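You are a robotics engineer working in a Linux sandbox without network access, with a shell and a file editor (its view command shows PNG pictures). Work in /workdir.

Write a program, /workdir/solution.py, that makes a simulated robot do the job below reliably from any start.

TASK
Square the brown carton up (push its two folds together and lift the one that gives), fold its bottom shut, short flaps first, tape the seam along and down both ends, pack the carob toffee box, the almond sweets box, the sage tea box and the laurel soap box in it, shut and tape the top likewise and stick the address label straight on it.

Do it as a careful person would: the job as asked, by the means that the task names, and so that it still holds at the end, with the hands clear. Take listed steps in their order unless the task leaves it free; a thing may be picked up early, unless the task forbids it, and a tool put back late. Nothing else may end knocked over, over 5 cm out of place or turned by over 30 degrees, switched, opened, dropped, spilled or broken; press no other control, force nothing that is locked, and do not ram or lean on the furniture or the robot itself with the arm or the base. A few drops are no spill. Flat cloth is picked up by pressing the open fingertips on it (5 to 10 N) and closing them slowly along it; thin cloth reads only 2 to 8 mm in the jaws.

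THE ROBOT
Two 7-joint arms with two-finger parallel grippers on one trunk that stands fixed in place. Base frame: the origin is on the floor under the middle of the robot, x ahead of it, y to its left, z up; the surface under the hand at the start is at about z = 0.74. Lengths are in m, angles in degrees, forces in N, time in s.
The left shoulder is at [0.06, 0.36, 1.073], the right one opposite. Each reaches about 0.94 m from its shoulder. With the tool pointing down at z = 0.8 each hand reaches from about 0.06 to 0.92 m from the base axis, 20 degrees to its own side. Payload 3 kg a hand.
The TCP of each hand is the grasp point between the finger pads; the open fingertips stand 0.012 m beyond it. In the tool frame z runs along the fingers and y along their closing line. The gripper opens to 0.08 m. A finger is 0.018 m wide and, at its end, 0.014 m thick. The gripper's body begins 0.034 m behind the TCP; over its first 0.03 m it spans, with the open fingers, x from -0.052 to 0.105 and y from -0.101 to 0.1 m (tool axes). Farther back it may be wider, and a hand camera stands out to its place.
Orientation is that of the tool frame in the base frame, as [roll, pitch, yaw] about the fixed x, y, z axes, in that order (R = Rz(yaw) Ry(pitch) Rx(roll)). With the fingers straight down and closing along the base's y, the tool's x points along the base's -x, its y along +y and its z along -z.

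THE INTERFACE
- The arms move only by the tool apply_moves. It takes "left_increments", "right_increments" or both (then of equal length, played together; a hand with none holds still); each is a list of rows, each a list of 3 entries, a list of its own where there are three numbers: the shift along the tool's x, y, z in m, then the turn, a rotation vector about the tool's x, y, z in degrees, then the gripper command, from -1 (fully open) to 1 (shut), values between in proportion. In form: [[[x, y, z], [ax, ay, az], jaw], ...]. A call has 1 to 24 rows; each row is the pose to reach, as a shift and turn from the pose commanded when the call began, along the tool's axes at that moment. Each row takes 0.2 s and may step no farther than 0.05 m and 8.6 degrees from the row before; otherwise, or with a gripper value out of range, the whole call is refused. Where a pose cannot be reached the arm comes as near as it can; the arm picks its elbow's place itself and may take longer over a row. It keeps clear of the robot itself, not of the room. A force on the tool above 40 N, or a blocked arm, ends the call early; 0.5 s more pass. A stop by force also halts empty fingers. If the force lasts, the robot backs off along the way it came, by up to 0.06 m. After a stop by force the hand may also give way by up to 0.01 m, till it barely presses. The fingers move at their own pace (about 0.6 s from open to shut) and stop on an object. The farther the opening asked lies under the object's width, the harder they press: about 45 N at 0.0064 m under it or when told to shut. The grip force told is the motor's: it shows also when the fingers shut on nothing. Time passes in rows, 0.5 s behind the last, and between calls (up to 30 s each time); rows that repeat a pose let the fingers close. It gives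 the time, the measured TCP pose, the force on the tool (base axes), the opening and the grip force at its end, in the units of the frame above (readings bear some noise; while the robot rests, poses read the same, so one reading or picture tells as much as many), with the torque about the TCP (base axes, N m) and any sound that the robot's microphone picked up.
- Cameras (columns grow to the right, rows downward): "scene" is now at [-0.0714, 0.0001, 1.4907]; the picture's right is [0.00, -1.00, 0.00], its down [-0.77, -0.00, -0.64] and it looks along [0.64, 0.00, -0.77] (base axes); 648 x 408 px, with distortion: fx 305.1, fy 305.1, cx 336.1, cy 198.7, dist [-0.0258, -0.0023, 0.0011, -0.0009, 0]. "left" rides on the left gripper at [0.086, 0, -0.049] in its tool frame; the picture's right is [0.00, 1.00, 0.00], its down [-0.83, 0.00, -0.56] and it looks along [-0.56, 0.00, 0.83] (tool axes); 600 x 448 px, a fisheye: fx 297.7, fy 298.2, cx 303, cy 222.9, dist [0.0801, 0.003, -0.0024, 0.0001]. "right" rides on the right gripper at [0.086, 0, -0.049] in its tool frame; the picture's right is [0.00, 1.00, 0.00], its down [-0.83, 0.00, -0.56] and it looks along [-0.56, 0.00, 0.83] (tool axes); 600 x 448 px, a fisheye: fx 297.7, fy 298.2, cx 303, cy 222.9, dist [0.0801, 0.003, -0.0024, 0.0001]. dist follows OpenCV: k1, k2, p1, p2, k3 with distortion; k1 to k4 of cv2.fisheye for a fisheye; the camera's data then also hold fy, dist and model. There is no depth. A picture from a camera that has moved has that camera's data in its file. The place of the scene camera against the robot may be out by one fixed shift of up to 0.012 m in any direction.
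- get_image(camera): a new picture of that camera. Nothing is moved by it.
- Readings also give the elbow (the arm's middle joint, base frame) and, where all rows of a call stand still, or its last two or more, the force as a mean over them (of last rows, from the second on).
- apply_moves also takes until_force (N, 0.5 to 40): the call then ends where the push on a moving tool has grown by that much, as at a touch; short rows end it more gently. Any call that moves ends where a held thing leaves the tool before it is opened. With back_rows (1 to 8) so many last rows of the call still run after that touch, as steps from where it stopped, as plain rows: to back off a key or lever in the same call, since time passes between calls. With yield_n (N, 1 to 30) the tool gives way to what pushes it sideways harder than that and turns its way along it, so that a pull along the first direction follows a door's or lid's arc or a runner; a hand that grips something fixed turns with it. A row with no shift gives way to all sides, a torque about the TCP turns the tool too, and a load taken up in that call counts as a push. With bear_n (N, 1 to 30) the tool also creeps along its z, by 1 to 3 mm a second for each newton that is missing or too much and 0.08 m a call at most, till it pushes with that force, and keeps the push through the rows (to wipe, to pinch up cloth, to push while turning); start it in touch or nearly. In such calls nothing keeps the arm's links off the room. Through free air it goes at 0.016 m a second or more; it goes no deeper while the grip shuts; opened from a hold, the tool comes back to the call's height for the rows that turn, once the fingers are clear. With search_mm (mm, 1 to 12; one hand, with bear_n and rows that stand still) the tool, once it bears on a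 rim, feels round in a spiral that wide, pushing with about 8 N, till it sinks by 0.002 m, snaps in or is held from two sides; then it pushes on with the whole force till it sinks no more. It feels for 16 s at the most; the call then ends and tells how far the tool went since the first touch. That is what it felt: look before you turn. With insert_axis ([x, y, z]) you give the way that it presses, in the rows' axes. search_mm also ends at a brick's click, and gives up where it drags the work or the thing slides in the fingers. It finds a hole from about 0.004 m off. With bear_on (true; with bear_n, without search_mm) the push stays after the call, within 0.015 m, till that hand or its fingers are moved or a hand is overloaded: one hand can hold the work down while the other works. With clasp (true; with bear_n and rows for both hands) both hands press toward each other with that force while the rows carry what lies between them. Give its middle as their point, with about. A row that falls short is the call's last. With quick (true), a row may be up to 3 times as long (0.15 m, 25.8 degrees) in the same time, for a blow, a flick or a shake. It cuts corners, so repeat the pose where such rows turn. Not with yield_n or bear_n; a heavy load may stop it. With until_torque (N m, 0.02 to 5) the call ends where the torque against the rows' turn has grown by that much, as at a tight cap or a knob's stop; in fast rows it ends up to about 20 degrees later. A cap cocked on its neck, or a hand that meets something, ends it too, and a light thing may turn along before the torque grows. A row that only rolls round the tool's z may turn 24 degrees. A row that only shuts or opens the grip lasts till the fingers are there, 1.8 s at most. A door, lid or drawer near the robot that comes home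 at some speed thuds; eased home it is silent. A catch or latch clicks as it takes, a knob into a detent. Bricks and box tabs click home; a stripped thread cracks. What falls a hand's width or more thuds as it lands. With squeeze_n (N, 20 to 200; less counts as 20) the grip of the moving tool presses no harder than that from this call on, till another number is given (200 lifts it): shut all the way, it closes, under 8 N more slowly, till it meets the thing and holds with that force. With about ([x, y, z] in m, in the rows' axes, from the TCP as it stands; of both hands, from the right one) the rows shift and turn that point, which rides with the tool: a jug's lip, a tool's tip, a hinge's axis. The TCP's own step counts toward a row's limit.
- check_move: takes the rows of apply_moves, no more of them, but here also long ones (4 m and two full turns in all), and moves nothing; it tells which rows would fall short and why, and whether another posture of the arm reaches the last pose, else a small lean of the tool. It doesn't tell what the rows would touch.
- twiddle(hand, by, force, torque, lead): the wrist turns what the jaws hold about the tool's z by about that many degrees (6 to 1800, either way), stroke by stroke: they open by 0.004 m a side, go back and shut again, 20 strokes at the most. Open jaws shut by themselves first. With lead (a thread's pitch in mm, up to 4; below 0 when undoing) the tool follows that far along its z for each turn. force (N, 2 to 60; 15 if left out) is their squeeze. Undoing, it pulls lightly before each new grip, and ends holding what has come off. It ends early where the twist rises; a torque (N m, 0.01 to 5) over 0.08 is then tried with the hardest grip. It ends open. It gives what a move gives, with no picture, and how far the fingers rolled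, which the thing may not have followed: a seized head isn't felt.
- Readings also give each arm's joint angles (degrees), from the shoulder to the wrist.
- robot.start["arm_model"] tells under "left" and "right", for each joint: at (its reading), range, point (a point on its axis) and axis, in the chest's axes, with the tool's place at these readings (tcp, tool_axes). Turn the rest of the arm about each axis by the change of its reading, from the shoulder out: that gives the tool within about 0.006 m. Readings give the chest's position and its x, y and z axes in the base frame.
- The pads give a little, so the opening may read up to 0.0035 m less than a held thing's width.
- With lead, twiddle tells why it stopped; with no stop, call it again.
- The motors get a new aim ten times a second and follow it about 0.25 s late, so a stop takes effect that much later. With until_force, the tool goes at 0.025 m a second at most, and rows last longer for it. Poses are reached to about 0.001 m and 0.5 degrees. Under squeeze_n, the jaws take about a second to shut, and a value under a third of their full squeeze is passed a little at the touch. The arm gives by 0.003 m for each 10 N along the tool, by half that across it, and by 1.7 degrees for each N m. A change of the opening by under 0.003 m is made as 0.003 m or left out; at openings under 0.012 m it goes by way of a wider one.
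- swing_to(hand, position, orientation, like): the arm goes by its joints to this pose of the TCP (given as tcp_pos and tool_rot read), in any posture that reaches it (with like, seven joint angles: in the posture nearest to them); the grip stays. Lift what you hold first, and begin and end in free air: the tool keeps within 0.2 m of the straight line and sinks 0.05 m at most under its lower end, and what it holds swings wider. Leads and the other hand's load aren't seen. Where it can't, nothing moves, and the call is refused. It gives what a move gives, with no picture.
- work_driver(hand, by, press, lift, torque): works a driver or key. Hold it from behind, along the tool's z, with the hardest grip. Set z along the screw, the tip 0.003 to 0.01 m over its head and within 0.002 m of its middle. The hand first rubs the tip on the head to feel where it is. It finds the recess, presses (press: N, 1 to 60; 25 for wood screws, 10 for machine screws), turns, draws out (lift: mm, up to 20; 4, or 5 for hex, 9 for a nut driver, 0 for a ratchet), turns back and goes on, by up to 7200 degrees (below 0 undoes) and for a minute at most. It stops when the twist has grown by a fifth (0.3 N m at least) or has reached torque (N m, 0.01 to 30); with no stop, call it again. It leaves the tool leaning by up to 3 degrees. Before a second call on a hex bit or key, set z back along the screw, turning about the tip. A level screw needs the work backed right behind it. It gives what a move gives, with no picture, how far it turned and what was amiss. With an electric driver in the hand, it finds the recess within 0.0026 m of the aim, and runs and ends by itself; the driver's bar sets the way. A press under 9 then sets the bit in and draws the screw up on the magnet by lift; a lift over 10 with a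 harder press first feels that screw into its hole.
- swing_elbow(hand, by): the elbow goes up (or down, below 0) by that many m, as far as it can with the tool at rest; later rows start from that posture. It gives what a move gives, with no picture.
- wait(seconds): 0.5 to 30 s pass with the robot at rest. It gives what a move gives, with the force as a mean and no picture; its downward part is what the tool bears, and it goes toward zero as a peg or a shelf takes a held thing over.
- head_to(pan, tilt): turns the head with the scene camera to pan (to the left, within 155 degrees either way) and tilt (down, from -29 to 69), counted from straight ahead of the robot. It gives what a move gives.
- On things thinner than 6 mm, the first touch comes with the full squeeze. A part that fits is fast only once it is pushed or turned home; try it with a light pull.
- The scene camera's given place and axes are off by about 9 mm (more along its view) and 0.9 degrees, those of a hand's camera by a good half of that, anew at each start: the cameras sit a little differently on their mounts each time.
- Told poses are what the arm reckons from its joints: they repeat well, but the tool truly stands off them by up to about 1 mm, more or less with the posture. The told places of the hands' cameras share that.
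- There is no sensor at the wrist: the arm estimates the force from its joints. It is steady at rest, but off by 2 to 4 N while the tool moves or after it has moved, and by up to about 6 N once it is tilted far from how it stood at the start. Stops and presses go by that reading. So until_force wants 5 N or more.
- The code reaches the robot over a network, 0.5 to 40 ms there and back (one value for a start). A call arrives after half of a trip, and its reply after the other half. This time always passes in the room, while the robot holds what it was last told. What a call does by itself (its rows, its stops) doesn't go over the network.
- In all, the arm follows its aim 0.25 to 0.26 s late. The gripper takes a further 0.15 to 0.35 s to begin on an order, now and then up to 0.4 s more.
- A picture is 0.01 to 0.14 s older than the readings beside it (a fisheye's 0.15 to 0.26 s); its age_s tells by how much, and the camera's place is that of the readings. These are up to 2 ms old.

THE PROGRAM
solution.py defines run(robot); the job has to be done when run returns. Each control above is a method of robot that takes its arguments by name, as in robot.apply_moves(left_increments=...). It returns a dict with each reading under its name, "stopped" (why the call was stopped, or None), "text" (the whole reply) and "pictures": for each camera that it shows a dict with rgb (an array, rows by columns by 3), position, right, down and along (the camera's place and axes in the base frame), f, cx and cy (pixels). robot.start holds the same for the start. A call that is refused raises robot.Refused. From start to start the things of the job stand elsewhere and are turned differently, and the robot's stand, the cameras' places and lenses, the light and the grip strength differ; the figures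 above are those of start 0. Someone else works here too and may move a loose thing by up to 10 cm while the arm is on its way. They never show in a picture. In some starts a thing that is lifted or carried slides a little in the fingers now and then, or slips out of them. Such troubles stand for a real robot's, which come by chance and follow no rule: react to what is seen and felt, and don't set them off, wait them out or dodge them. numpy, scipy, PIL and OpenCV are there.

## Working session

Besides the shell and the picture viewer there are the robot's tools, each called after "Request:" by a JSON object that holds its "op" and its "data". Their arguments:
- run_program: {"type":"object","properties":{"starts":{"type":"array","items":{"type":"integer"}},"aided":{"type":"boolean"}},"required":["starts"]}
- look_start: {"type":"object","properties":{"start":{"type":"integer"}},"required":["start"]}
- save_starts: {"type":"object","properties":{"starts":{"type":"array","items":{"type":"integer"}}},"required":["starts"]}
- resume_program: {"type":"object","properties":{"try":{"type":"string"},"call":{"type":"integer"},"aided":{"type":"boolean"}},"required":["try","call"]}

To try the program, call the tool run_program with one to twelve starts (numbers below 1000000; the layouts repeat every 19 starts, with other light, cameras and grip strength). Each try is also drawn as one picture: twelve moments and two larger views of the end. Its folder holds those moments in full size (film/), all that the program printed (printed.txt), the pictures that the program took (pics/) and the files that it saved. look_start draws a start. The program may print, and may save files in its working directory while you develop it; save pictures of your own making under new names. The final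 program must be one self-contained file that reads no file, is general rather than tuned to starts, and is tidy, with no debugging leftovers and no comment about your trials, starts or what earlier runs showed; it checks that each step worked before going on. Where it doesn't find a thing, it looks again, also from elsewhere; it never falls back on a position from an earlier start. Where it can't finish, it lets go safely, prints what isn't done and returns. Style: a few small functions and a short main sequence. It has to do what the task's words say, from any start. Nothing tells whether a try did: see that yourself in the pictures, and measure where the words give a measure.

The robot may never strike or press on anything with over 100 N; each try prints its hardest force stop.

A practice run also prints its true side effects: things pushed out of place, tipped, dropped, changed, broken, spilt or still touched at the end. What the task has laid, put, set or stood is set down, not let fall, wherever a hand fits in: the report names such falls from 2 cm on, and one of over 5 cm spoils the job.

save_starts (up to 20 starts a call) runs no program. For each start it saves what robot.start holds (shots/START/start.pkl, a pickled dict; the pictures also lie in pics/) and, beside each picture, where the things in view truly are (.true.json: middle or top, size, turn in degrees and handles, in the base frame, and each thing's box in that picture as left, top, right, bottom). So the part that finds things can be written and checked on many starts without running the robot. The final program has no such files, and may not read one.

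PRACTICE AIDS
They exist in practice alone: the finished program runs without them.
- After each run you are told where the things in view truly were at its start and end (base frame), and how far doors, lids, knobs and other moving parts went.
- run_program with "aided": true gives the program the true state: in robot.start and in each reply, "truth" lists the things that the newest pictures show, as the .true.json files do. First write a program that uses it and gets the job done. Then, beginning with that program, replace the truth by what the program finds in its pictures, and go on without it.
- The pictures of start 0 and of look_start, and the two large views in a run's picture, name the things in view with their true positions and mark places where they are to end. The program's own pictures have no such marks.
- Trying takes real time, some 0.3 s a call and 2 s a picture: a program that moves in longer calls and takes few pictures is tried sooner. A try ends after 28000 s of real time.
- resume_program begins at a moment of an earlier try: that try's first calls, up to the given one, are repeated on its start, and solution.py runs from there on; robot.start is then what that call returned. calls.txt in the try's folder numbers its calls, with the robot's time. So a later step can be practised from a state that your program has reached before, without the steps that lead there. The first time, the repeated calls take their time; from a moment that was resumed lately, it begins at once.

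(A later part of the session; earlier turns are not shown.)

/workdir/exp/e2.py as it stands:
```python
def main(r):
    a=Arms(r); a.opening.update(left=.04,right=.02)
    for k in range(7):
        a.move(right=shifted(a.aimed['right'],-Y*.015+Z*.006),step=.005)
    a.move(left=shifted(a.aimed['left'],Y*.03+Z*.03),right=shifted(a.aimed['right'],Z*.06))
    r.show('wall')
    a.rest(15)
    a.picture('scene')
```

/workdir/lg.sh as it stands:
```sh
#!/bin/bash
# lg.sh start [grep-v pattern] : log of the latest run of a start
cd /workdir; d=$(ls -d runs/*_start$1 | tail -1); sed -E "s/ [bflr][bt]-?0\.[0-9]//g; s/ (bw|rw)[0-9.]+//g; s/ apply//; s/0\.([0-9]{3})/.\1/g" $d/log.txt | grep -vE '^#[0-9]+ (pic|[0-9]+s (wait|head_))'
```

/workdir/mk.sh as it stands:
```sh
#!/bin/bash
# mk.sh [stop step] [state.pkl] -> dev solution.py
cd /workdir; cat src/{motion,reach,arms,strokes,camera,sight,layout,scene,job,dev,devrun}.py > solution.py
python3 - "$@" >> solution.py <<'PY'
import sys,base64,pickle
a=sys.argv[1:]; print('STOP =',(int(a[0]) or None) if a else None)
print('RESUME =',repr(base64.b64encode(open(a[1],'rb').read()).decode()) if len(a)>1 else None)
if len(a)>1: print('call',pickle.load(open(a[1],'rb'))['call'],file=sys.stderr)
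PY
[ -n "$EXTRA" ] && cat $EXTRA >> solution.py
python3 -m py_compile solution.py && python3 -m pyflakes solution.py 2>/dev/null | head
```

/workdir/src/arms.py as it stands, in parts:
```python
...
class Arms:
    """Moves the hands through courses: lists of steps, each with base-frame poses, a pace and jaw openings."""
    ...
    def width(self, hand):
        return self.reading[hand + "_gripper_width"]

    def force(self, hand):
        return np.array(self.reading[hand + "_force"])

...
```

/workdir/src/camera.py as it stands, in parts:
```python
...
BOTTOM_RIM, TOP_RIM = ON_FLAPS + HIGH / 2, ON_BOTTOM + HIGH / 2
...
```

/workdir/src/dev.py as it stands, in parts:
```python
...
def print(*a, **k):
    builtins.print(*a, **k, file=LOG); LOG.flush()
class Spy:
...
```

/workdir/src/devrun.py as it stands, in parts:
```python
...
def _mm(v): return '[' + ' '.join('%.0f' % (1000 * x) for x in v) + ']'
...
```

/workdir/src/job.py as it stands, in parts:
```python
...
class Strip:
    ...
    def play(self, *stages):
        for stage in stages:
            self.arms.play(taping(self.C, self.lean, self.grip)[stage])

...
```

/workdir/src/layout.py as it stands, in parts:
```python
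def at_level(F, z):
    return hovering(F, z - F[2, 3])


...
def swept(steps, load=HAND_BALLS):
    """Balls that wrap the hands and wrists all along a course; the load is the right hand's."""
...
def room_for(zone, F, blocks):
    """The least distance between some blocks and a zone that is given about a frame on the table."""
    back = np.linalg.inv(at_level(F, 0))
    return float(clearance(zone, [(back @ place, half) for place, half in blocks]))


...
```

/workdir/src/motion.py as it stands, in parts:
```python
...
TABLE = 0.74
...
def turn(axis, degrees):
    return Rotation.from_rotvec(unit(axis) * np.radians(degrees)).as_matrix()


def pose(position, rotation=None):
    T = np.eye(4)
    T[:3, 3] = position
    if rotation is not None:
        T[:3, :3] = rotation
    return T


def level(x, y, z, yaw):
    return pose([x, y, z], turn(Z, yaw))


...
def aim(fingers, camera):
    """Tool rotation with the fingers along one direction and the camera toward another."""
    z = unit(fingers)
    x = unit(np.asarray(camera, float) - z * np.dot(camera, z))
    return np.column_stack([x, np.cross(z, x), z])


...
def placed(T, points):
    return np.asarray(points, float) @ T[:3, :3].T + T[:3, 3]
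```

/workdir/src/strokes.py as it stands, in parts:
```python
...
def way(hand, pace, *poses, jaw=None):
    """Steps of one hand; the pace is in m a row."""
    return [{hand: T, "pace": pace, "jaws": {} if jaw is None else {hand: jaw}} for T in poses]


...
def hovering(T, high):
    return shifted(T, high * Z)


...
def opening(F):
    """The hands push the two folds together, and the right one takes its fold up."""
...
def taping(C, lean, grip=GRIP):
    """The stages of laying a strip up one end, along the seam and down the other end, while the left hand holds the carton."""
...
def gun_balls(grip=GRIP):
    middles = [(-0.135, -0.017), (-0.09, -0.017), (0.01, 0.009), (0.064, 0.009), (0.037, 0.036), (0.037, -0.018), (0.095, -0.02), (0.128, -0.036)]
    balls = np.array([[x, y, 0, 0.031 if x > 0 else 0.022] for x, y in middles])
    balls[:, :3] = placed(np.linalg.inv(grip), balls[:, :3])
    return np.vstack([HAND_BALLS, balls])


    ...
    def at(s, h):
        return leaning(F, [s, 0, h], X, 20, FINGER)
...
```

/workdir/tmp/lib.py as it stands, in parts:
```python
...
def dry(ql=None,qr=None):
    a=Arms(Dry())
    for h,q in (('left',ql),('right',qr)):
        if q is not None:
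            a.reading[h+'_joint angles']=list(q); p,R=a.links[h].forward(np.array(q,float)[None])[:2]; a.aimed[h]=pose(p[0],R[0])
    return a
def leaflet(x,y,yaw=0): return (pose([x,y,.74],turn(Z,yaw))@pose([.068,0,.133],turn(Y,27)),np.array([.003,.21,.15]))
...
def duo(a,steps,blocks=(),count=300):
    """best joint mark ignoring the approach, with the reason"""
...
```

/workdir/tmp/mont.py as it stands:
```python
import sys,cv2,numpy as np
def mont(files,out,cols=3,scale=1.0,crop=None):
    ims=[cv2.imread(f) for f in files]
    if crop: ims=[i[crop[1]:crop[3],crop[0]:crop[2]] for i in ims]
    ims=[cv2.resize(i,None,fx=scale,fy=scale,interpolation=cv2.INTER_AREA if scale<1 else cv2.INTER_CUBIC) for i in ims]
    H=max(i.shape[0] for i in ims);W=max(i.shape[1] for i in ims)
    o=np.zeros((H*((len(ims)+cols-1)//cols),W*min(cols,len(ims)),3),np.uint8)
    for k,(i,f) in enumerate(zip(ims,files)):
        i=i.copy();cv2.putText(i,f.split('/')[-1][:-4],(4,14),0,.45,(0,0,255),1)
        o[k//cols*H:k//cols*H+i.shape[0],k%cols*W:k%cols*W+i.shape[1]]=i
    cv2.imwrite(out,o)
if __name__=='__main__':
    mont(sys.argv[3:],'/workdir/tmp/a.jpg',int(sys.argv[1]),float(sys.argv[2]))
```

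```bash
cd /workdir && for s in 3 8; do echo == $s; ./lg.sh $s | sed -n '/STEP 6/,$p' | sed -E 's/ (bb|fb|lb|rb|lw)[0-9.]+//g' | cut -c1-220; done
```

```text
== 3
STEP 6 tape call 270 t 453.9
#271 458s R[.405 -.573 .863] F[-1.3 -0.3 -1.2] w11
  ready 0 / 1 3.52 r0l0 0s
  note tape g (.440,-.548,10) err[-4 8] -0.1
#275 461s R[.406 -.571 .863] F[-0.5 0.3 -1.1] w45
#276 462s R[.406 -.570 .823] F[-0.1 0.4 -0.1] w45
#277 464s R[.406 -.570 .773] F[-0.1 -1.5 -0.6] w45
#278 466s R[.405 -.571 .773] F[0.3 -1.0 -0.4] w22
#279 467s R[.405 -.571 .813] F[-1.0 -0.4 -4.8] w22
#280 470s R[.405 -.570 1.050] F[1.1 -0.4 -4.7] w22
#281 474s R[.406 -.570 1.217] F[-0.7 0.0 -5.9] w22
#282 477s swing R[.532 -.034 1.216] F[2.7 -3.2 -5.5] w22
#283 478s R[.531 -.034 1.186] F[2.9 -4.5 -3.6] w22
  enter right True dq [ 0  0  1  0 -1  0  0] [  5  23   9  95  80 121  66]
#284 480s L[.351 -.217 1.041] F[-0.2 -0.1 -1.1] w12
  ready 0 / 1 3.29 r2l0 3s
  grip [-35 17 -14] ry1 true [-36 17 20] ry19
  look (.397,-.166,-135) [89 42 86 48 86] sh0.88 err[-2 3] yaw0.0 tilt90 1s
  NOT POISED []
#290 485s L[.351 -.216 1.042] F[1.0 -0.3 -1.5] w12
#291 486s R[.520 -.023 1.181] F[3.1 -3.3 -4.7] w22
  ready 0 / 1 3.40 l0r0 2s
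  grip [-35 17 4] ry12 true [-36 18 19] ry19
  look (.397,-.166,-135) [90 42 86 48 86] sh0.82 err[-2 3] yaw0.2 tilt90 1s
  NOT POISED []
#297 491s R[.528 -.030 1.182] F[1.0 -2.2 -5.6] w22
#298 492s L[.350 -.216 1.041] F[-0.1 -0.4 -1.4] w12
  ready 0 / 1 3.56 r0l0 3s
  grip [-35 17 16] ry18 true [-36 18 19] ry19
  look (.398,-.166,-135) [89 42 86 48 86] sh0.90 err[-2 3] yaw0.1 tilt90 0s
#304 496s L[.351 -.217 .945] F[1.4 1.3 3.4] w70
#305 497s L[.351 -.217 .923] F[0.9 0.6 13.2] w69
#306 500s R[.546 -.024 1.026] F[1.2 -3.5 -5.7] w22
#307 501s R[.538 -.031 1.027] F[2.2 -1.6 -4.5] w22
#308 502s R[.538 -.031 1.027] F[2.1 -1.6 -4.6] w22
  push -0.0 [-130 0 -52] C [398 -166 908]
#309 503s R[.538 -.033 1.026] F[1.8 -2.5 -5.3] w22
  push -1.1 [-128 0 -52] C [398 -166 908]
#310 503s R[.537 -.034 1.027] F[3.0 -3.1 -5.1] w22
  push -1.0 [-126 -0 -52] C [398 -166 908]
#311 504s R[.535 -.036 1.026] F[1.8 -2.1 -5.1] w22
  push -0.7 [-124 -0 -52] C [398 -166 908]
#312 505s R[.533 -.037 1.026] F[2.4 -3.0 -5.2] w22
  push -1.0 [-122 -0 -52] C [398 -166 908]
#313 506s R[.532 -.039 1.026] F[1.4 -2.3 -5.5] w22
  push -0.8 [-120 -0 -52] C [398 -166 908]
#314 506s R[.530 -.040 1.026] F[2.3 -2.1 -5.2] w22
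  push -1.0 [-118 -0 -52] C [398 -166 908]
#315 507s R[.529 -.042 1.026] F[1.7 -1.2 -6.2] w22
  push -1.2 [-116 -0 -52] C [398 -166 908]
#316 508s R[.527 -.043 1.026] F[2.5 -0.2 -6.9] w22
  push 0.6 [-114 -0 -52] C [398 -166 908]
#317 508s R[.527 -.044 1.027] F[4.3 -1.4 -5.8] w22
  push 1.2 [-112 -0 -52] C [398 -166 908]
#318 509s R[.525 -.045 1.027] F[4.5 -0.2 -5.5] w22
  push 2.5 [-110 -0 -52] C [398 -166 908]
#319 510s R[.525 -.046 1.027] F[3.8 1.1 -5.7] w22
  push 4.7 [-108 -0 -52] C [398 -166 908]
#320 511s R[.523 -.048 1.026] F[4.8 0.4 -5.2] w22
  push 5.9 [-106 -0 -52] C [398 -166 908]
#321 511s R[.521 -.049 1.026] F[5.4 0.4 -6.2] w22
  push 5.8 [-104 -0 -52] C [398 -166 908]
#322 512s R[.520 -.051 1.026] F[4.9 1.5 -5.2] w23
  push 6.8 [-102 -0 -52] C [398 -166 908]
#323 514s R[.520 -.050 1.069] F[4.8 0.3 -5.7] w23 heard: rip
  push 6.4 [-110 0 -8] C [392 -171 908]
#324 515s R[.520 -.051 1.073] F[4.1 -0.4 -6.2] w23
  push 5.6 [-110 0 -4] C [392 -171 908]
#325 516s R[.520 -.050 1.077] F[4.3 0.0 -6.3] w23
  push 6.3 [-110 0 0] C [392 -171 908]
#326 517s R[.520 -.051 1.082] F[4.4 0.6 -5.1] w23
  push 6.4 [-110 0 4] C [392 -171 908]
#327 518s R[.520 -.051 1.086] F[3.9 -0.4 -5.5] w23
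  push 6.1 [-110 0 8] C [392 -171 908]
#328 519s R[.519 -.052 1.090] F[1.9 -0.7 -4.4] w23
  push 3.5 [-110 0 12] C [392 -171 908]
#329 520s R[.519 -.051 1.093] F[2.9 -1.3 -4.6] w22
  push 1.4 [-110 0 16] C [392 -171 908]
#330 522s R[.483 -.087 1.108] F[2.9 -2.6 -5.1] w22
  push 0.0 [-92 0 21] C [392 -171 909]
#331 523s R[.482 -.087 1.107] F[2.2 -2.3 -4.9] w22
  push -0.3 [-92 0 20] C [392 -171 909]
#332 524s R[.483 -.087 1.105] F[1.1 -1.6 -4.1] w22
  push 0.3 [-92 0 18] C [392 -171 909]
#333 525s R[.483 -.087 1.104] F[1.5 -2.8 -3.9] w22
  push 0.1 [-92 0 16] C [392 -171 909]
#334 525s R[.483 -.086 1.104] F[1.8 -2.3 2.1] w22 heard: rip
  push 5.5 [-92 0 15] C [392 -171 909]
#335 526s R[.483 -.087 1.104] F[2.5 -1.3 4.8] w22
  push 8.2 [-92 0 13] C [392 -171 909]
#336 527s R[.467 -.103 1.104] F[2.6 -0.8 6.1] w22 heard: rip
#337 530s L[.202 -.082 .973] F[1.0 -0.8 -0.1] w70
#338 534s R[.335 -.235 1.107] F[2.8 -2.5 12.8] w22 heard: rip, rip, rip
#339 536s L[.400 -.095 .972] F[-1.2 0.1 -1.8] w70
#340 538s L[.435 -.130 .933] F[-0.7 1.1 -1.1] w70
#341 540s L[.437 -.130 .923] F[0.2 2.1 10.0] w70
#342 545s R[.241 -.327 1.071] F[2.2 -2.4 -5.0] w22
#343 548s R[.212 -.357 1.022] F[2.3 -2.8 -4.3] w22
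#344 548s R[.214 -.355 1.022] F[1.6 -4.8 -4.3] w22
  push 0.0 [121 0 -12] C [391 -172 908]
#345 549s R[.215 -.354 1.023] F[1.9 -1.9 -5.5] w22
  push -0.8 [119 0 -12] C [391 -172 908]
#346 550s R[.216 -.353 1.022] F[1.0 -3.1 -5.9] w22
  push -1.0 [117 0 -12] C [391 -172 908]
#347 551s R[.218 -.351 1.022] F[1.0 -3.5 -6.4] w22
  push -0.8 [115 0 -12] C [391 -172 908]
#348 551s R[.219 -.350 1.022] F[3.1 -3.1 -5.0] w22
  push -0.3 [113 0 -12] C [391 -172 908]
#349 552s R[.221 -.349 1.023] F[1.5 -3.4 -5.4] w22
  push 0.3 [111 0 -12] C [391 -172 908]
#350 553s R[.222 -.347 1.022] F[1.8 -3.6 -5.7] w22
  push 0.2 [109 0 -12] C [391 -172 908]
#351 554s R[.224 -.346 1.022] F[2.8 -4.0 -6.6] w22
  push -0.9 [107 0 -12] C [391 -172 908]
#352 554s R[.225 -.344 1.022] F[0.9 -4.0 -6.9] w22
  push 0.7 [105 0 -12] C [391 -172 908]
#353 555s R[.226 -.344 1.022] F[-1.7 -6.5 -6.8] w22 heard: rip
  push 2.7 [103 0 -12] C [391 -172 908]
#354 556s R[.227 -.342 1.022] F[-2.2 -7.3 -4.6] w22
  push 4.8 [101 0 -12] C [391 -172 908]
#355 556s R[.228 -.341 1.022] F[-1.2 -6.2 -4.7] w23
  push 4.6 [99 0 -12] C [391 -172 908]
#356 557s R[.230 -.339 1.022] F[-0.9 -6.7 -5.1] w23
  push 6.7 [97 0 -12] C [391 -172 908]
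#357 560s R[.231 -.339 .974] F[-0.8 -5.4 -4.6] w23 heard: rip
#358 563s R[.256 -.314 1.008] F[-4.7 -9.6 -0.9] w23
#359 566s R[.274 -.294 1.189] F[2.1 -2.3 -5.5] w23 heard: snap
#360 568s L[.445 -.123 1.042] F[0.4 1.5 -2.6] w70
#361 569s R[.274 -.295 1.207] F[1.8 -2.5 -5.9] w23
#362 572s swing R[.405 -.572 1.208] F[-0.7 0.1 -5.5] w22
#363 574s R[.407 -.571 .970] F[-0.8 -1.2 -4.4] w22
  enter right True dq [ 2  0 -2  0 -1  0  1] [-39 -36   1 137  15  68 -52]
  ready 0 / 1 3.38 l0r2 0s
  grip [-34 17 -7] ry9 true [-38 16 21] ry21
  NOT POISED []
#366 576s R[.410 -.570 .970] F[-0.2 0.3 -4.2] w22
  ready 0 / 1 3.58 l0r0 0s
  grip [-34 17 -8] ry8 true [-38 17 21] ry21
#369 578s R[.411 -.571 .903] F[-0.7 -0.6 -0.4] w0 stopped in row 5 (right hand): the held thing left the tool; the commanded pose is now the measured one
run:1639 tape:1489 return_gun:1478 play:287
['3.62 l0r0'] [0.94, 0.89, 0.88, 0.82, 0.9]
END 372 in tape Failed('a move was stopped (stopped in row 5 (right hand): the held thing left the tool; the commanded pose is now the measured one)')
== 8
STEP 6 tape call 278 t 444.3
#279 450s R[.498 -.535 1.098] F[-0.3 0.7 -1.1] w12 bt2.1
#280 452s R[.498 -.535 .863] F[0.6 1.4 0.5] w12
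  ready 0 / 1 3.48 l0r1 0s
  note tape g (.534,-.532,-3) err[-6 -0] 1.0
#283 455s R[.495 -.547 .863] F[1.0 2.4 -1.4] w45 bt2.1
#284 456s R[.495 -.547 .823] F[0.7 -0.2 0.2] w45 bt2.1
#285 458s R[.495 -.547 .773] F[-0.6 1.7 -0.2] w45 bt2.1
#286 459s R[.495 -.547 .773] F[-1.1 1.6 -0.6] w22 bt2.1
#287 460s R[.495 -.547 .813] F[-0.1 0.9 -7.5] w22 bt2.1
#288 463s R[.494 -.548 1.005] F[0.7 0.0 -0.8] w0 bt2.1 heard: thud stopped in row 9 (right hand): the held thing left the tool; the commanded pose is now the measured one
a move was stopped (stopped in row 9 (right hand): the held thing left the tool; the commanded pose is now the measured one); trying again
#290 465s R[.495 -.548 .862] F[-1.2 1.2 0.6] w0 bt2.1
  ready 0 / 1 3.54 l0r0 0s
#294 471s L[.481 .460 1.160] F[0.9 -0.1 -1.1] w12 bt2.1
#295 473s R[.481 -.460 1.161] F[-0.7 1.6 -2.6] w0 bt2.1
  ready 0 / 1 3.59 l0r0 1s
#307 485s L[.419 .149 1.099] F[-0.4 3.5 -0.2] w12 bt2.1
  ready 0 / 1 3.59 l0r0 0s
#310 488s L[.620 .200 1.099] F[0.3 1.5 -1.7] w12
  ready 0 / 1 3.59 l0r0 0s
#313 492s R[.451 -.200 1.101] F[-0.5 -0.1 -1.9] w0 bt2.1
  ready 0 / 1 3.61 l0r0 0s
#316 496s R[.451 -.499 1.100] F[-1.5 -0.4 -2.0] w0 bt2.1
  ready 0 / 1 3.59 r0l0 0s
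the tape gun is nowhere to be seen; trying again
#320 501s R[.496 -.547 .862] F[-0.6 -0.8 -1.4] w0 bt2.1
  ready 0 / 1 3.56 l0r0 0s
#326 507s L[.480 .461 1.160] F[0.5 0.9 -0.9] w12 bt2.1
#327 510s R[.480 -.460 1.160] F[-0.1 -0.4 -1.4] w0 bt2.1
  ready 0 / 1 3.45 l0r1 1s
#339 521s L[.419 .150 1.100] F[-0.1 3.5 -1.5] w12
  ready 0 / 1 3.50 r0l0 0s
#342 524s L[.621 .201 1.100] F[-0.8 0.7 -1.5] w12
  ready 0 / 1 3.50 l0r0 0s
#345 527s R[.480 -.461 1.160] F[-0.7 0.1 -1.8] w0
#346 533s swing R[.450 -.200 1.137] F[0.6 -1.6 -1.2] w0 bt2.1
#347 533s R[.450 -.200 1.100] F[0.2 0.8 -1.6] w0 bt2.1
  enter right True dq [0 0 0 0 0 0 0] [-11 -28  28 134  14  72  10]
  ready 0 / 1 3.34 l0r2 0s
#350 538s R[.451 -.499 1.102] F[-1.6 0.6 -1.2] w0 bt2.1
  ready 0 / 1 3.63 r0l0 0s
run:1639 tape:1485 insist:1262 check:1253
[] [0.79, 0.78, 0.81, 0.78, 0.83]
END 355 in tape Failed('the tape gun is nowhere to be seen')
```

```bash
cd /workdir && cat src/sight.py; ls runs/064_start8/pics | tail -22 | tr '\n' ' '; python3 - <<'E'
import pickle
for s in (3,8):
    log=pickle.load(open(f'/workdir/runs/064_start{s}/log.pkl','rb'))
    print(s,[ (n,o['right_gripper_force']) for n,nm,o in log if 't' in o and o['right_gripper_width']<.024 and o['right_gripper_width']>.02][:3])
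    for n,nm,o in log[-40:]:
        for t in o.get('truth',[]):
            if 'gun' in t['name']: last=t
    print(last)
E
```

```text
BOXES = {"sage tea box": (0.07, 0.048, 0.04), "almond sweets box": (0.08, 0.052, 0.036),
         "carob toffee box": (0.08, 0.05, 0.032), "laurel soap box": (0.075, 0.05, 0.03)}
LABEL_HEIGHT, GUN_HEIGHT = 0.815, 0.769
GRID = np.stack(np.meshgrid(np.arange(0.1, 1.2, 0.005), np.arange(-1.0, 0.8, 0.005), [TABLE], indexing="ij"), -1)[:, :, 0]


def white_patches(view, z, length, width, slack):
    """Poses of the white patches of about a size, the best match first."""
    white = (view.light > 0.2) & (view.mask("table") == 0)
    found = [(max(abs(a / length - 1), abs(b / width - 1)), T) for T, a, b in view.blobs(white.astype(np.uint8), z)]
    return [T for off, T in sorted(found, key=lambda patch: patch[0]) if off < slack]


def find_box(view, name, slack=0.16, floor=TABLE):
    """The middle of a box's top, known by the white oval on it and the colour around that."""
    length, width, height = BOXES[name]
    ring = [[r * length * np.cos(a), r * width * np.sin(a), 0] for r in (0.48, 0.55, 0.62, 0.7) for a in np.arange(0, 6.28, 0.2)]
    for T in white_patches(view, floor + height, 0.89 * length, 0.76 * width, slack):
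        votes = {other: view.sample(view.mask(other), placed(T, ring)).sum() for other in BOXES}
        if max(votes, key=votes.get) == name and votes[name] > 6:
            return T


def find_label(view, slack=0.12):
    """The middle of the label on its feeder, x toward the feeder's back."""
    for T in white_patches(view, LABEL_HEIGHT, 0.132, 0.088, slack):
        behind, before = (np.median(view.sample(view.light, placed(T, [[s * 0.068, y, 0] for y in (-0.02, 0, 0.02)]))) for s in (1, -1))
        if min(behind, before) < -0.3:
            return T if T[0, 0] > 0 else T @ level(0, 0, 0, 180)


def find_gun(view):
    """The tape gun lying on its side, known by its round red hub and its red handle."""
    red = view.mask("red")
    for hub, a, b in view.blobs(red, GUN_HEIGHT + 0.026):
        if 0.058 < b <= a < 0.082:
            points = view.at_height(view.rays(np.argwhere(cv2.erode(red, np.ones((2, 2))))[:, ::-1] - 0.5), GUN_HEIGHT + 0.005) - hub[:3, 3]
            points = points[np.abs(np.hypot(*points.T[:2]) - 0.13) < 0.06, :2]
            if len(points) > 30:
                middle = np.median(points, 0)
                yaw = bearing(-middle) - np.degrees(np.arcsin(0.026 / np.linalg.norm(middle)))
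                return level(*hub[:2, 3], GUN_HEIGHT, yaw) @ pose([-0.037, -0.009, 0])


def find_grip(view, tool):
    """The hand's pose on the tape gun, which may have slid; the wider its red handle looks, the nearer it is to the hand's camera."""
    r, g, b = view.rgb.transpose(2, 0, 1)
    parts = cv2.connectedComponents(((r > 1.45 * np.maximum(g, b)) & (g < 1.3 * b + 4)).astype(np.uint8))[1]
    handle = parts == max(1, parts[200, 303])
    rows = [row for row in range(60, 260, 8) if handle[row].sum() > 30 and parts[200, 303]]
    if len(rows) > 12:
        eye = GRIP @ np.linalg.inv(tool) @ view.pose
        one, other = (view.rays([[np.flatnonzero(handle[row])[end], row] for row in rows]) @ eye[:3, :3].T for end in (0, -1))
        points = eye[:3, 3] + (one + other) * 0.011 / np.abs(other - one)[:, 1:2] - GRIP[:3, 3]
        slope, height = np.polyfit(points[:, 0], points[:, 2], 1)
        return turned(hovering(GRIP, 0.008 - height), GRIP[:3, 3], Y, np.degrees(np.arctan(slope)))


def patches(mask, grain):
    """Outlines in the base frame of the patches of a mask over the grid, without specks up to a size in cells."""
    mask = cv2.morphologyEx(cv2.morphologyEx(mask, cv2.MORPH_CLOSE, np.ones((3, 3))), cv2.MORPH_OPEN, np.ones((grain, grain)))
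    rims = cv2.findContours(mask, cv2.RETR_EXTERNAL, cv2.CHAIN_APPROX_SIMPLE)[0]
    return [GRID[rim[:, 0, 1], rim[:, 0, 0], :2].astype(np.float32) for rim in rims]


def find_table(view):
    """The outline of the table's top."""
    green = [rim for rim in patches(view.sample(view.mask("table"), GRID), 15) if cv2.contourArea(rim) > 0.02]
    return cv2.convexHull(np.vstack(green)) if green else None


def inside(table, point):
    return cv2.pointPolygonTest(table, (float(point[0]), float(point[1])), True)


def find_leaflet(view, table):
    """The middle of the leaflet's foot: the near edge of the large pale patch that stands on the table."""
    pale = view.sample(view.mask("grey") & (view.light > -0.1), GRID)
    pale[pale > 0] = [inside(table, point) > 0.04 for point in GRID[pale > 0]]
    hulls = [cv2.convexHull(rim) for rim in patches(pale, 1)]
    hull = max(hulls, key=cv2.contourArea, default=np.zeros((1, 1, 2), np.float32))
    corners = cv2.approxPolyDP(hull, 0.012, True)[:, 0]
    ends = max(zip(corners, np.roll(corners, 1, 0)), key=lambda ends: ends[1][1] - ends[0][1])
    if ends[1][1] - ends[0][1] > 0.2:
        return level(*np.mean(ends, 0), TABLE, bearing(ends[1] - ends[0]) - 90)


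def fit_carton(views, shape, guess, spread):
    """Values of a shape that match the carton's outline in the views, and the share of the outline that they explain."""
    def misses(values, edges):
        solids = shape(*values)
        return [silhouette_misses(solids, view.pose, rays) for view, rays in zip(views, edges)]

    around = [view.card[np.hypot(*(view.at_height(view.card, TABLE + 0.05)[:, :2] - guess[:2]).T) < 0.33] for view in views]
    gates = [30 / np.linalg.norm(view.pose[:3, 3] - [*guess[:2], TABLE]) for view in views]
    near = [rays[miss < gate] for rays, miss, gate in zip(around, misses(guess, around), gates)]
    values = fit(lambda values: np.concatenate(misses(values, near)), np.array(guess, float), np.array(spread, float))
    left = np.concatenate(misses(values, around))
    return values, np.sum(np.abs(left) < 2) / max(len(left), 100)


def find_flat(views):
    """The middle of the flat carton's lowest wall, x toward the fold that gives; the slots between the flaps tell which that is."""
    card = np.max([view.sample(view.mask("card"), GRID + 0.01 * Z) for view in views], 0)
    for rim in sorted((r for r in patches(card, 13) if 0.04 < cv2.contourArea(r) < 0.12), key=lambda r: abs(cv2.contourArea(r) - 0.083)):
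        middle, sides, yaw = cv2.minAreaRect(rim)
        slots = [[[0.05 + x, y, 0.012] for x in np.arange(-0.008, 0.009, 0.002)] for y in (-0.1, -0.08, -0.06, 0.06, 0.08, 0.1)]
        options = []
        for yaw in yaw + 90 * (sides[0] < sides[1]) + np.array([0, 180]):
            values, share = fit_carton(views, lambda *v: lying(*v, 2), [*placed(level(*middle, 0, yaw), -0.075 * X)[:2], yaw], [0.05, 0.05, 10])
            F = level(*values[:2], TABLE, values[2])
            options.append((sum(np.ptp(view.sample(view.light, placed(F, slots)), axis=1).sum() for view in views), share, F))
        _, share, F = max(options, key=lambda option: option[0])
        if share > 0.5:
            return F


FINDERS = {"label": find_label, "tape gun": find_gun, **{name: partial(find_box, name=name) for name in BOXES}}


def camera_mounts(views, places):
    """How the cameras really sit on their mounts, from the white patches that they see from many sides."""
    names = ["label", *BOXES]
    seen = [(view, k, FINDERS[name](view, slack=0.09)) for view in views for k, name in enumerate(names)]
    seen = [(view, k, unit(placed(np.linalg.inv(view.pose), T[:3, 3]))) for view, k, T in seen if T is not None]

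    def mounts(values):
        return dict(zip(CAMERAS, map(nudge, values[:18].reshape(3, 6))))

    def misses(values):
        mount, points = mounts(values), np.column_stack([values[18:].reshape(-1, 2), [places[name][2, 3] for name in names]])
        return 1500 * np.concatenate([unit(placed(np.linalg.inv(view.told @ mount[view.camera]), points[k])) - ray for view, k, ray in seen])

    if min(sum(view.camera == camera for view, _, _ in seen) for camera in CAMERAS) < 3:
        raise Failed("the cameras see too little to be set against each other")
    spread = np.r_[np.repeat([0.004, 0.008, 0.004, 0.008, 0.01, 0.012], 3), [0.05] * 10]
    return mounts(fit(misses, np.r_[np.zeros(18), np.ravel([places[name][:2, 3] for name in names])], spread, (30, 3, 1)))
357_scene.json 357_scene.png 360_scene.json 360_scene.png 363_scene.json 363_scene.png 366_scene.json 366_scene.png 369_left.json 369_left.png 372_left.json 372_left.png 377_right.json 377_right.png 380_right.json 380_right.png 381_left.json 381_left.png 382_right.json 382_right.png 383_scene.json 383_scene.png 3 [(278, 24.1), (279, 24.2), (280, 23.8)]
{'name': 'red tape gun', 'centre': [0.437, -0.596, 0.769], 'size': [0.307, 0.125, 0.058], 'yaw': 11.0, 'tilt': 0, 'foot_top_z': [0.74, 0.799], 'handles': [[0.348, -0.631, 0.769]]}
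8 [(286, 27.3), (287, 26.5)]
{'name': 'red tape gun', 'centre': [0.454, -0.584, 0.767], 'size': [0.307, 0.125, 0.058], 'yaw': 57.0, 'tilt': 176, 'foot_top_z': [0.727, 0.808], 'handles': [[0.389, -0.653, 0.761]]}
```

```bash
cd /workdir && ls runs/064_start3/pics | tail -22 | tr '\n' ' '; python3 - <<'E'
import json,glob
for f in sorted(glob.glob('/workdir/runs/064_start3/pics/*right.json'))[-7:]:
    d=json.load(open(f)); print(f[-14:],[round(x,3) for x in d['position']])
E
python3 tmp/mont.py 3 .75 $(ls runs/064_start3/pics/*right.png | tail -6 | head -5) runs/064_start8/pics/380_right.png
```

```text
322_right.json 322_right.png 323_scene.json 323_scene.png 327_right.json 327_right.png 328_left.json 328_left.png 329_right.json 329_right.png 330_scene.json 330_scene.png 394_right.json 394_right.png 398_right.json 398_right.png 400_left.json 400_left.png 401_right.json 401_right.png 402_scene.json 402_scene.png 320_right.json [0.555, -0.051, 1.27]
322_right.json [0.556, -0.051, 1.27]
327_right.json [0.553, -0.047, 1.277]
329_right.json [0.553, -0.047, 1.277]
394_right.json [0.311, -0.587, 0.99]
398_right.json [0.318, -0.585, 1.004]
401_right.json [0.318, -0.585, 0.938]
```

View /workdir/tmp/a.jpg

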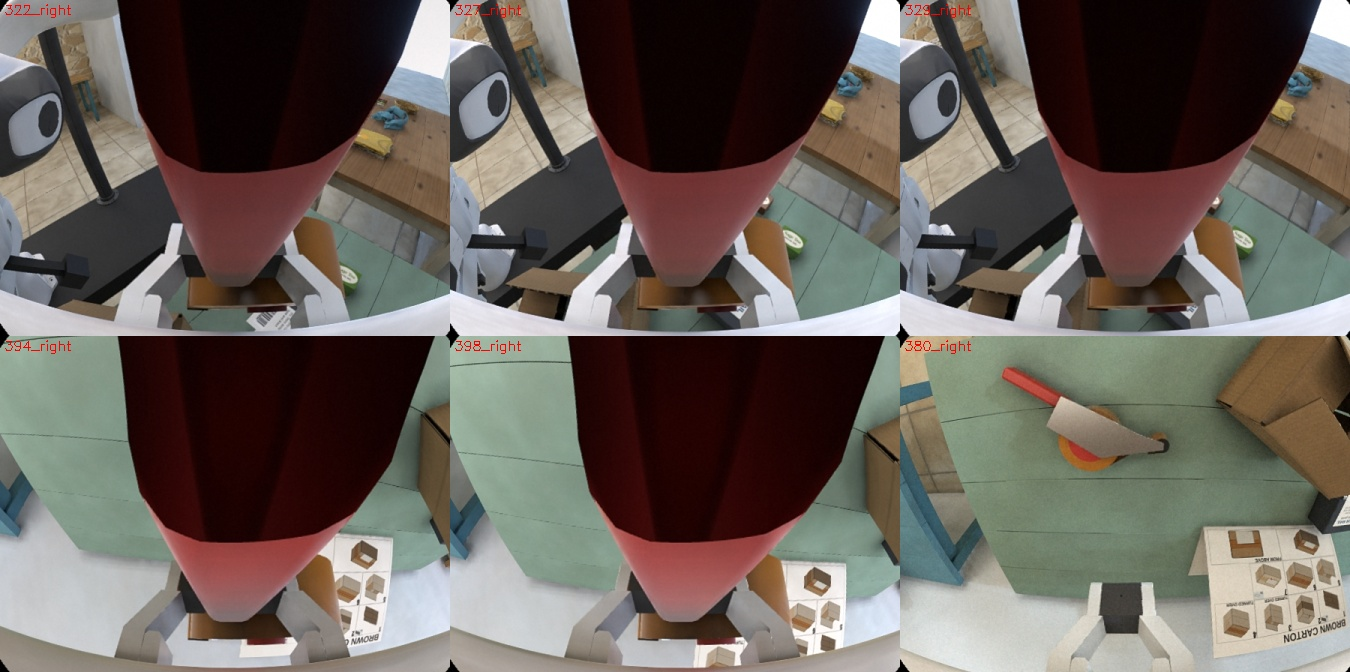

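```bash
cd /workdir && cat > tmp/x1.py <<'E'
def gunpose(spy, arms, tag=''):
    spy.get_image(camera='right'); t = spy.fresh.get('red tape gun')
    if not t: return print('no gun')
    c, h = placed(np.linalg.inv(arms.at('right')), [t['centre'], t['handles'][0]])
    print(tag, 'z%.3f' % arms.at('right')[2, 3], 'c', _mm(c), 'h', _mm(h), 'ry%.1f' % np.degrees(np.arctan2((c - h)[2], (h - c)[0])), 'tilt', t['tilt'], 'w%.1f f%.1f' % (1000 * arms.width('right'), arms.reading['right_gripper_force']), arms.force('right'))
def run(robot):
    spy = Spy(robot); spy.start = spy.first; spy.verbose = False; arms = Arms(spy); arms.opening['right'] = 0
    try:
        gunpose(spy, arms)
        for k in range(14):
            arms.play(way('right', .01, hovering(arms.aimed['right'], .02))); gunpose(spy, arms)
        for k in range(6):
            arms.play(way('right', .025, hovering(arms.aimed['right'], -.15), arms.aimed['right'])); gunpose(spy, arms, 'updown')
    except Exception as e: print(repr(e)); gunpose(spy, arms)
    builtins.print(open('log.txt').read())
E
EXTRA=tmp/x1.py ./mk.sh 0
```

```text
(no output)
```

Request:
{"op": "resume_program", "data": {"try": "064_start8", "call": 286, "aided": true}}

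```text
start 8: the program ran to its end; ended at 470 s after 18 calls; force stops 0; side effects: none; picture: runs/065_start8/film.png
truly, at the start (base frame, m): brown carton middle [0.485, -0.14, 0.742], turned -119.0 degrees; carob toffee box middle [0.36, 0.062, 0.756], turned -75.0 degrees; brown carton inside top [0.451, -0.121, 0.818], turned -119.0 degrees; almond sweets box middle [0.424, 0.171, 0.758], turned 0.0 degrees; sage tea box middle [0.429, 0.303, 0.76], turned -130.0 degrees; laurel soap box middle [0.499, 0.069, 0.755], turned -133.0 degrees; address label middle [0.605, 0.061, 0.815], turned -87.0 degrees; brown carton left top flap middle [0.567, -0.157, 0.748], turned to 0.0 degrees (shut 90.0, open 0.0); brown carton front top flap middle [0.558, -0.181, 0.742], turned to 0.0 degrees (shut 90.0, open 0.0); brown carton left wall middle [0.497, -0.118, 0.748], turned to 2.0 degrees (shut 90.0, open 0.0); brown carton back top flap middle [0.485, -0.312, 0.751], turned to 0.0 degrees (shut 90.0, open 0.0); brown carton back wall middle [0.412, -0.271, 0.751], turned to 178.0 degrees (shut 90.0, open 0.0); leaflet middle [0.81, -0.104, 0.873], turned -91.0 degrees; brown carton left bottom flap middle [0.428, -0.079, 0.748], turned to 0.0 degrees (shut 90.0, open 0.0); brown carton front bottom flap middle [0.412, -0.099, 0.742], turned to 0.0 degrees (shut 90.0, open 0.0); brown carton back bottom flap middle [0.339, -0.23, 0.751], turned to 0.0 degrees (shut 90.0, open 0.0)
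truly, at the end (base frame, m): brown carton middle [0.34, -0.169, 0.861], turned -121.0 degrees; carob toffee box middle [0.54, 0.26, 0.756], turned 0.0 degrees; almond sweets box middle [0.361, 0.2, 0.758], turned 0.0 degrees; sage tea box middle [0.429, 0.303, 0.76], turned -130.0 degrees; laurel soap box middle [0.521, 0.381, 0.755], turned 180.0 degrees; address label middle [0.605, 0.061, 0.815], turned -87.0 degrees; brown carton front bottom flap middle [0.362, -0.182, 0.935], turned to 42.2 degrees (shut 90.0, open 0.0); brown carton right bottom flap middle [0.373, -0.266, 0.904], turned to 88.7 degrees (shut 90.0, open 0.0); brown carton back bottom flap middle [0.444, -0.238, 0.932], turned to 49.5 degrees (shut 90.0, open 0.0); brown carton left bottom flap middle [0.436, -0.155, 0.904], turned to 88.5 degrees (shut 90.0, open 0.0); red tape gun middle [0.537, -0.579, 0.769], turned 9.0 degrees; brown carton right wall middle [0.352, -0.298, 0.861], turned to 87.5 degrees (shut 90.0, open 0.0); brown carton left wall middle [0.457, -0.124, 0.861], turned to 87.5 degrees (shut 90.0, open 0.0); brown carton back wall middle [0.469, -0.253, 0.861], turned to 92.5 degrees (shut 90.0, open 0.0); brown carton front top flap middle [0.341, -0.169, 0.778], turned to 0.6 degrees (shut 90.0, open 0.0); brown carton right top flap middle [0.352, -0.298, 0.782], turned to -0.0 degrees (shut 90.0, open 0.0)
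truly, parts that move: brown carton left top flap turns from 90 (shut) to 0 (open) degrees: 0 at the start, 0 to 0 on the way, 0 at the end; brown carton front top flap turns from 90 (shut) to 0 (open) degrees: 0 at the start, -1.7 to 2.3 on the way, 0.6 at the end; brown carton left wall turns from 90 (shut) to 0 (open) degrees: 2 at the start, 2 to 133.5 on the way, 87.5 at the end; brown carton back top flap turns from 90 (shut) to 0 (open) degrees: 0 at the start, -0.3 to 5.8 on the way, 2.1 at the end; brown carton back wall turns from 90 (shut) to 0 (open) degrees: 178 at the start, 46.5 to 178 on the way, 92.5 at the end; brown carton left bottom flap turns from 90 (shut) to 0 (open) degrees: 0 at the start, -0.3 to 107.3 on the way, 88.5 at the end; brown carton front bottom flap turns from 90 (shut) to 0 (open) degrees: 0 at the start, -44.9 to 90.3 on the way, 42.2 at the end; brown carton back bottom flap turns from 90 (shut) to 0 (open) degrees: 0 at the start, -45.1 to 90.3 on the way, 49.5 at the end
 z0.773 c [-44 18 -3] h [49 -0 12] ry-9.2 tilt 0 w22.0 f27.2 [-0.4  1.5 -1.3]
 z0.793 c [-44 17 -3] h [48 -1 12] ry-9.7 tilt 0 w22.0 f26.3 [-0.8  1.7 -4.6]
 z0.813 c [-44 17 -3] h [48 -0 12] ry-9.7 tilt 0 w22.0 f27.7 [ 1.   1.  -4.8]
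 z0.833 c [-44 17 -3] h [48 0 12] ry-9.7 tilt 0 w22.0 f27.1 [-1.4  1.3 -6.9]
 z0.852 c [-44 17 -3] h [48 -0 12] ry-9.1 tilt 0 w22.0 f26.8 [ 0.8  1.2 -6.7]
 z0.873 c [-44 17 -2] h [49 -0 12] ry-9.1 tilt 0 w22.0 f27.0 [ 0.4  1.8 -6.6]
 z0.893 c [-44 17 -3] h [48 -0 12] ry-9.1 tilt 0 w22.0 f26.7 [-1.   0.9 -6.2]
 z0.913 c [-44 17 -3] h [49 -0 12] ry-9.7 tilt 0 w22.0 f27.0 [-0.4 -0.3 -7.7]
Failed('a move was stopped (stopped in row 3 (right hand): the held thing left the tool; the commanded pose is now the measured one)')
 z0.932 c [-70 -30 151] h [17 -66 166] ry-9.8 tilt 2 w0.0 f21.2 [-0.3  1.7 -1.4]
```

```bash
cd /workdir && python3 - <<'E'
s=open('tmp/x1.py').read()
s=s.replace("arms.force('right'))","arms.force('right'), arms.reading['right_torque'])")
s=s.replace("for k in range(14):\n            arms.play(way('right', .01, hovering(arms.aimed['right'], .02)))","for k in range(7):\n            arms.play(way('right', .01, hovering(arms.aimed['right'], .04)))")
s=s.replace("for k in range(6):\n            arms.play(way('right', .025,","for p in (.015,.025,.025,.04,.04):\n            arms.play(way('right', p,")
open('tmp/x1.py','w').write(s)
E
EXTRA=tmp/x1.py ./mk.sh 0
```

```text
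(no output)
```

Request:
{"op": "resume_program", "data": {"try": "064_start3", "call": 278, "aided": true}}

```text
start 3: the program ran to its end; ended at 493 s after 26 calls; force stops 0; side effects: pp gun is still touched; picture: runs/066_start3/film.png
truly, at the start (base frame, m): brown carton middle [0.405, -0.175, 0.742], turned -90.0 degrees; carob toffee box middle [0.282, -0.033, 0.756], turned -5.0 degrees; brown carton inside top [0.365, -0.175, 0.818], turned -90.0 degrees; almond sweets box middle [0.29, 0.152, 0.758], turned -76.0 degrees; sage tea box middle [0.442, 0.012, 0.76], turned -52.0 degrees; laurel soap box middle [0.468, 0.212, 0.755], turned -92.0 degrees; address label middle [0.535, 0.08, 0.815], turned -90.0 degrees; brown carton back wall middle [0.405, -0.325, 0.751], turned to 178.0 degrees (shut 90.0, open 0.0); brown carton back top flap middle [0.489, -0.325, 0.751], turned to 0.0 degrees (shut 90.0, open 0.0); brown carton back bottom flap middle [0.321, -0.325, 0.751], turned to 0.0 degrees (shut 90.0, open 0.0); label feeder middle [0.561, 0.08, 0.777], turned -90.0 degrees; brown carton front top flap middle [0.489, -0.175, 0.742], turned to 0.0 degrees (shut 90.0, open 0.0); brown carton left wall middle [0.405, -0.15, 0.748], turned to 2.0 degrees (shut 90.0, open 0.0); brown carton left top flap middle [0.485, -0.15, 0.748], turned to 0.0 degrees (shut 90.0, open 0.0); brown carton front bottom flap middle [0.321, -0.175, 0.742], turned to 0.0 degrees (shut 90.0, open 0.0); brown carton left bottom flap middle [0.325, -0.15, 0.748], turned to 0.0 degrees (shut 90.0, open 0.0)
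truly, at the end (base frame, m): brown carton middle [0.347, -0.112, 0.861], turned -135.0 degrees; carob toffee box middle [0.443, 0.34, 0.756], turned 0.0 degrees; brown carton inside top [0.401, -0.166, 0.901], turned -135.0 degrees; almond sweets box middle [0.359, 0.179, 0.758], turned -180.0 degrees; sage tea box middle [0.582, 0.279, 0.76], turned 0.0 degrees; laurel soap box middle [0.468, 0.212, 0.755], turned -92.0 degrees; address label middle [0.535, 0.08, 0.815], turned -90.0 degrees; red tape gun middle [0.435, -0.547, 1.027], turned 10.0 degrees; brown carton front bottom flap middle [0.365, -0.13, 0.936], turned to 41.6 degrees (shut 90.0, open 0.0); brown carton right bottom flap middle [0.355, -0.215, 0.904], turned to 88.6 degrees (shut 90.0, open 0.0); brown carton back bottom flap middle [0.431, -0.205, 0.932], turned to 48.7 degrees (shut 90.0, open 0.0); brown carton left bottom flap middle [0.443, -0.122, 0.904], turned to 88.4 degrees (shut 90.0, open 0.0); brown carton right wall middle [0.327, -0.241, 0.861], turned to 87.6 degrees (shut 90.0, open 0.0); brown carton left wall middle [0.471, -0.096, 0.861], turned to 87.6 degrees (shut 90.0, open 0.0); brown carton back wall middle [0.451, -0.225, 0.861], turned to 92.4 degrees (shut 90.0, open 0.0); brown carton front top flap middle [0.346, -0.112, 0.778], turned to -0.8 degrees (shut 90.0, open 0.0)
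truly, parts that move: brown carton back wall turns from 90 (shut) to 0 (open) degrees: 178 at the start, 46.7 to 178 on the way, 92.4 at the end; brown carton back top flap turns from 90 (shut) to 0 (open) degrees: 0 at the start, -1.2 to 8.4 on the way, 0.9 at the end; brown carton back bottom flap turns from 90 (shut) to 0 (open) degrees: 0 at the start, -45.7 to 90.2 on the way, 48.7 at the end; brown carton front top flap turns from 90 (shut) to 0 (open) degrees: 0 at the start, -3.3 to 2.7 on the way, -0.8 at the end; brown carton left wall turns from 90 (shut) to 0 (open) degrees: 2 at the start, 2 to 133.3 on the way, 87.6 at the end; brown carton left top flap turns from 90 (shut) to 0 (open) degrees: 0 at the start, 0 to 0 on the way, 0 at the end; brown carton front bottom flap turns from 90 (shut) to 0 (open) degrees: 0 at the start, -45.3 to 90.2 on the way, 41.6 at the end; brown carton left bottom flap turns from 90 (shut) to 0 (open) degrees: 0 at the start, -0.5 to 107.6 on the way, 88.4 at the end
 z0.773 c [-41 17 -2] h [52 -0 13] ry-8.9 tilt 0 w22.0 f23.7 [-0.9 -0.5 -0.5] [0.09, -0.17, -0.22]
 z0.812 c [-41 17 -2] h [52 0 12] ry-8.8 tilt 1 w22.0 f24.1 [ 0.4 -0.2 -6.1] [-0.05, 0.22, -0.21]
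 z0.853 c [-41 17 -2] h [52 0 12] ry-8.6 tilt 0 w22.0 f24.3 [ 1.3 -0.4 -4.4] [-0.02, 0.24, -0.1]
 z0.893 c [-41 18 -2] h [52 -0 12] ry-8.6 tilt 0 w22.0 f23.6 [ 0.5 -0.9 -5.8] [0.1, 0.2, -0.26]
 z0.933 c [-40 17 -3] h [52 -1 12] ry-9.2 tilt 0 w22.0 f23.8 [ 0.3  0.7 -4.9] [-0.08, 0.29, -0.23]
 z0.973 c [-40 18 -2] h [52 -0 12] ry-8.7 tilt 0 w22.0 f24.3 [ 0.   0.6 -5.8] [-0.09, 0.27, 0.0]
 z1.013 c [-40 17 -2] h [52 0 12] ry-9.2 tilt 0 w22.0 f23.9 [ 0.1  0.  -5.4] [-0.18, 0.25, -0.11]
 z1.053 c [-40 17 -3] h [52 0 12] ry-9.2 tilt 1 w22.0 f23.4 [ 0.1 -0.1 -6.2] [-0.08, 0.23, -0.16]
updown z1.054 c [-41 17 -2] h [53 0 12] ry-8.6 tilt 1 w22.0 f24.1 [ 0.1  0.1 -5.2] [-0.03, 0.23, -0.11]
updown z1.053 c [-36 17 21] h [51 -0 -14] ry21.7 tilt 30 w22.0 f24.2 [ 0.1  0.4 -4.7] [0.02, 0.14, -0.21]
updown z1.052 c [-36 17 20] h [51 -0 -14] ry21.2 tilt 30 w22.0 f23.5 [-0.1 -0.8 -5.3] [0.06, 0.13, -0.15]
updown z1.053 c [-36 17 20] h [51 0 -14] ry21.4 tilt 30 w22.0 f24.0 [-0.5  0.6 -5.6] [-0.14, 0.18, -0.13]
updown z1.052 c [-36 18 20] h [50 0 -14] ry21.2 tilt 30 w22.0 f23.4 [-0.3 -0.3 -5.5] [0.08, 0.1, -0.12]
```

```bash
cd /workdir && cat > tmp/scanT.py <<'E'
exec(open('/workdir/tmp/lib.py').read())
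import sys
a=dry(); out={}; tilt=float(sys.argv[1]); lean=float(sys.argv[2])
G=pose([-0.038, -0.017, 0.004], aim(turn(Y, tilt) @ -Z, -X))
a.links['right'].load=gun_balls(G)
for y in (-.28,-.22,-.16,-.1):
  print('%5.2f'%y,end=' ')
  for x in (.38,.42,.46,.5):
    for off in (-8,0,8):
        yaw=211-280*(x-.46)+off; W=level(x,y,TABLE,yaw); m=(1,'')
        for k,z in enumerate((BOTTOM_RIM,TOP_RIM)):
            r=duo(a,sum(taping(at_level(W,z),lean,G).values(),[]),count=80); m=min(m,(r[0],str(k)+r[1]))
            if m[0]<0: break
        print('%-11s'%('#' if m[0]>.3 else '+' if m[0]>.1 else m[1][:11]),end='')
    print('|',end='')
  print(flush=True)
for ln in (0,-15,-30):
  z=np.vstack([swept(sum(taping(level(0,0,h,0),ln,G).values(),[]),gun_balls(G)) for h in (BOTTOM_RIM,TOP_RIM)])
  print(ln,[round(float(.5-room_for(z,level(0,0,TABLE,yaw),[leaflet(.5,0)])/np.cos(np.radians(27))),3) for yaw in (205,220,235)])
E
export OMP_NUM_THREADS=1; (python3 tmp/scanT.py 9 -15 > tmp/l0.txt 2>&1 &) ; python3 tmp/scanT.py -18 -15 > tmp/l1.txt 2>&1; sleep 15; cat tmp/l0.txt tmp/l1.txt
```

```text
-0.28 #          #          +          |#          #          #          |#          #          #          |0l:miss@31 #          #          |
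-0.22 #          #          #          |+          #          #          |#          #          #          |#          #          #          |
-0.16 +          #          #          |#          #          #          |#          #          #          |+          #          #          |
-0.10 #          #          #          |#          #          #          |#          #          #          |+          #          #          |
0 [0.226, 0.255, 0.264]
-15 [0.265, 0.289, 0.291]
-30 [0.304, 0.324, 0.32]
-0.28 #          #          +          |#          #          #          |#          #          #          |0l:miss@31 #          #          |
-0.22 #          #          #          |#          #          #          |0r:j4@24   #          #          |0r:self@24 +          #          |
-0.16 #          #          #          |0r:j4@24   #          #          |0r:self@24 +          #          |0r:miss@24 0r:self@24 #          |
-0.10 +          #          #          |0r:self@24 #          #          |0r:miss@26 0r:j4@24   #          |0r:miss@26 0r:miss@24 +          |
0 [0.168, 0.192, 0.2]
-15 [0.232, 0.25, 0.246]
-30 [0.302, 0.312, 0.296]
```

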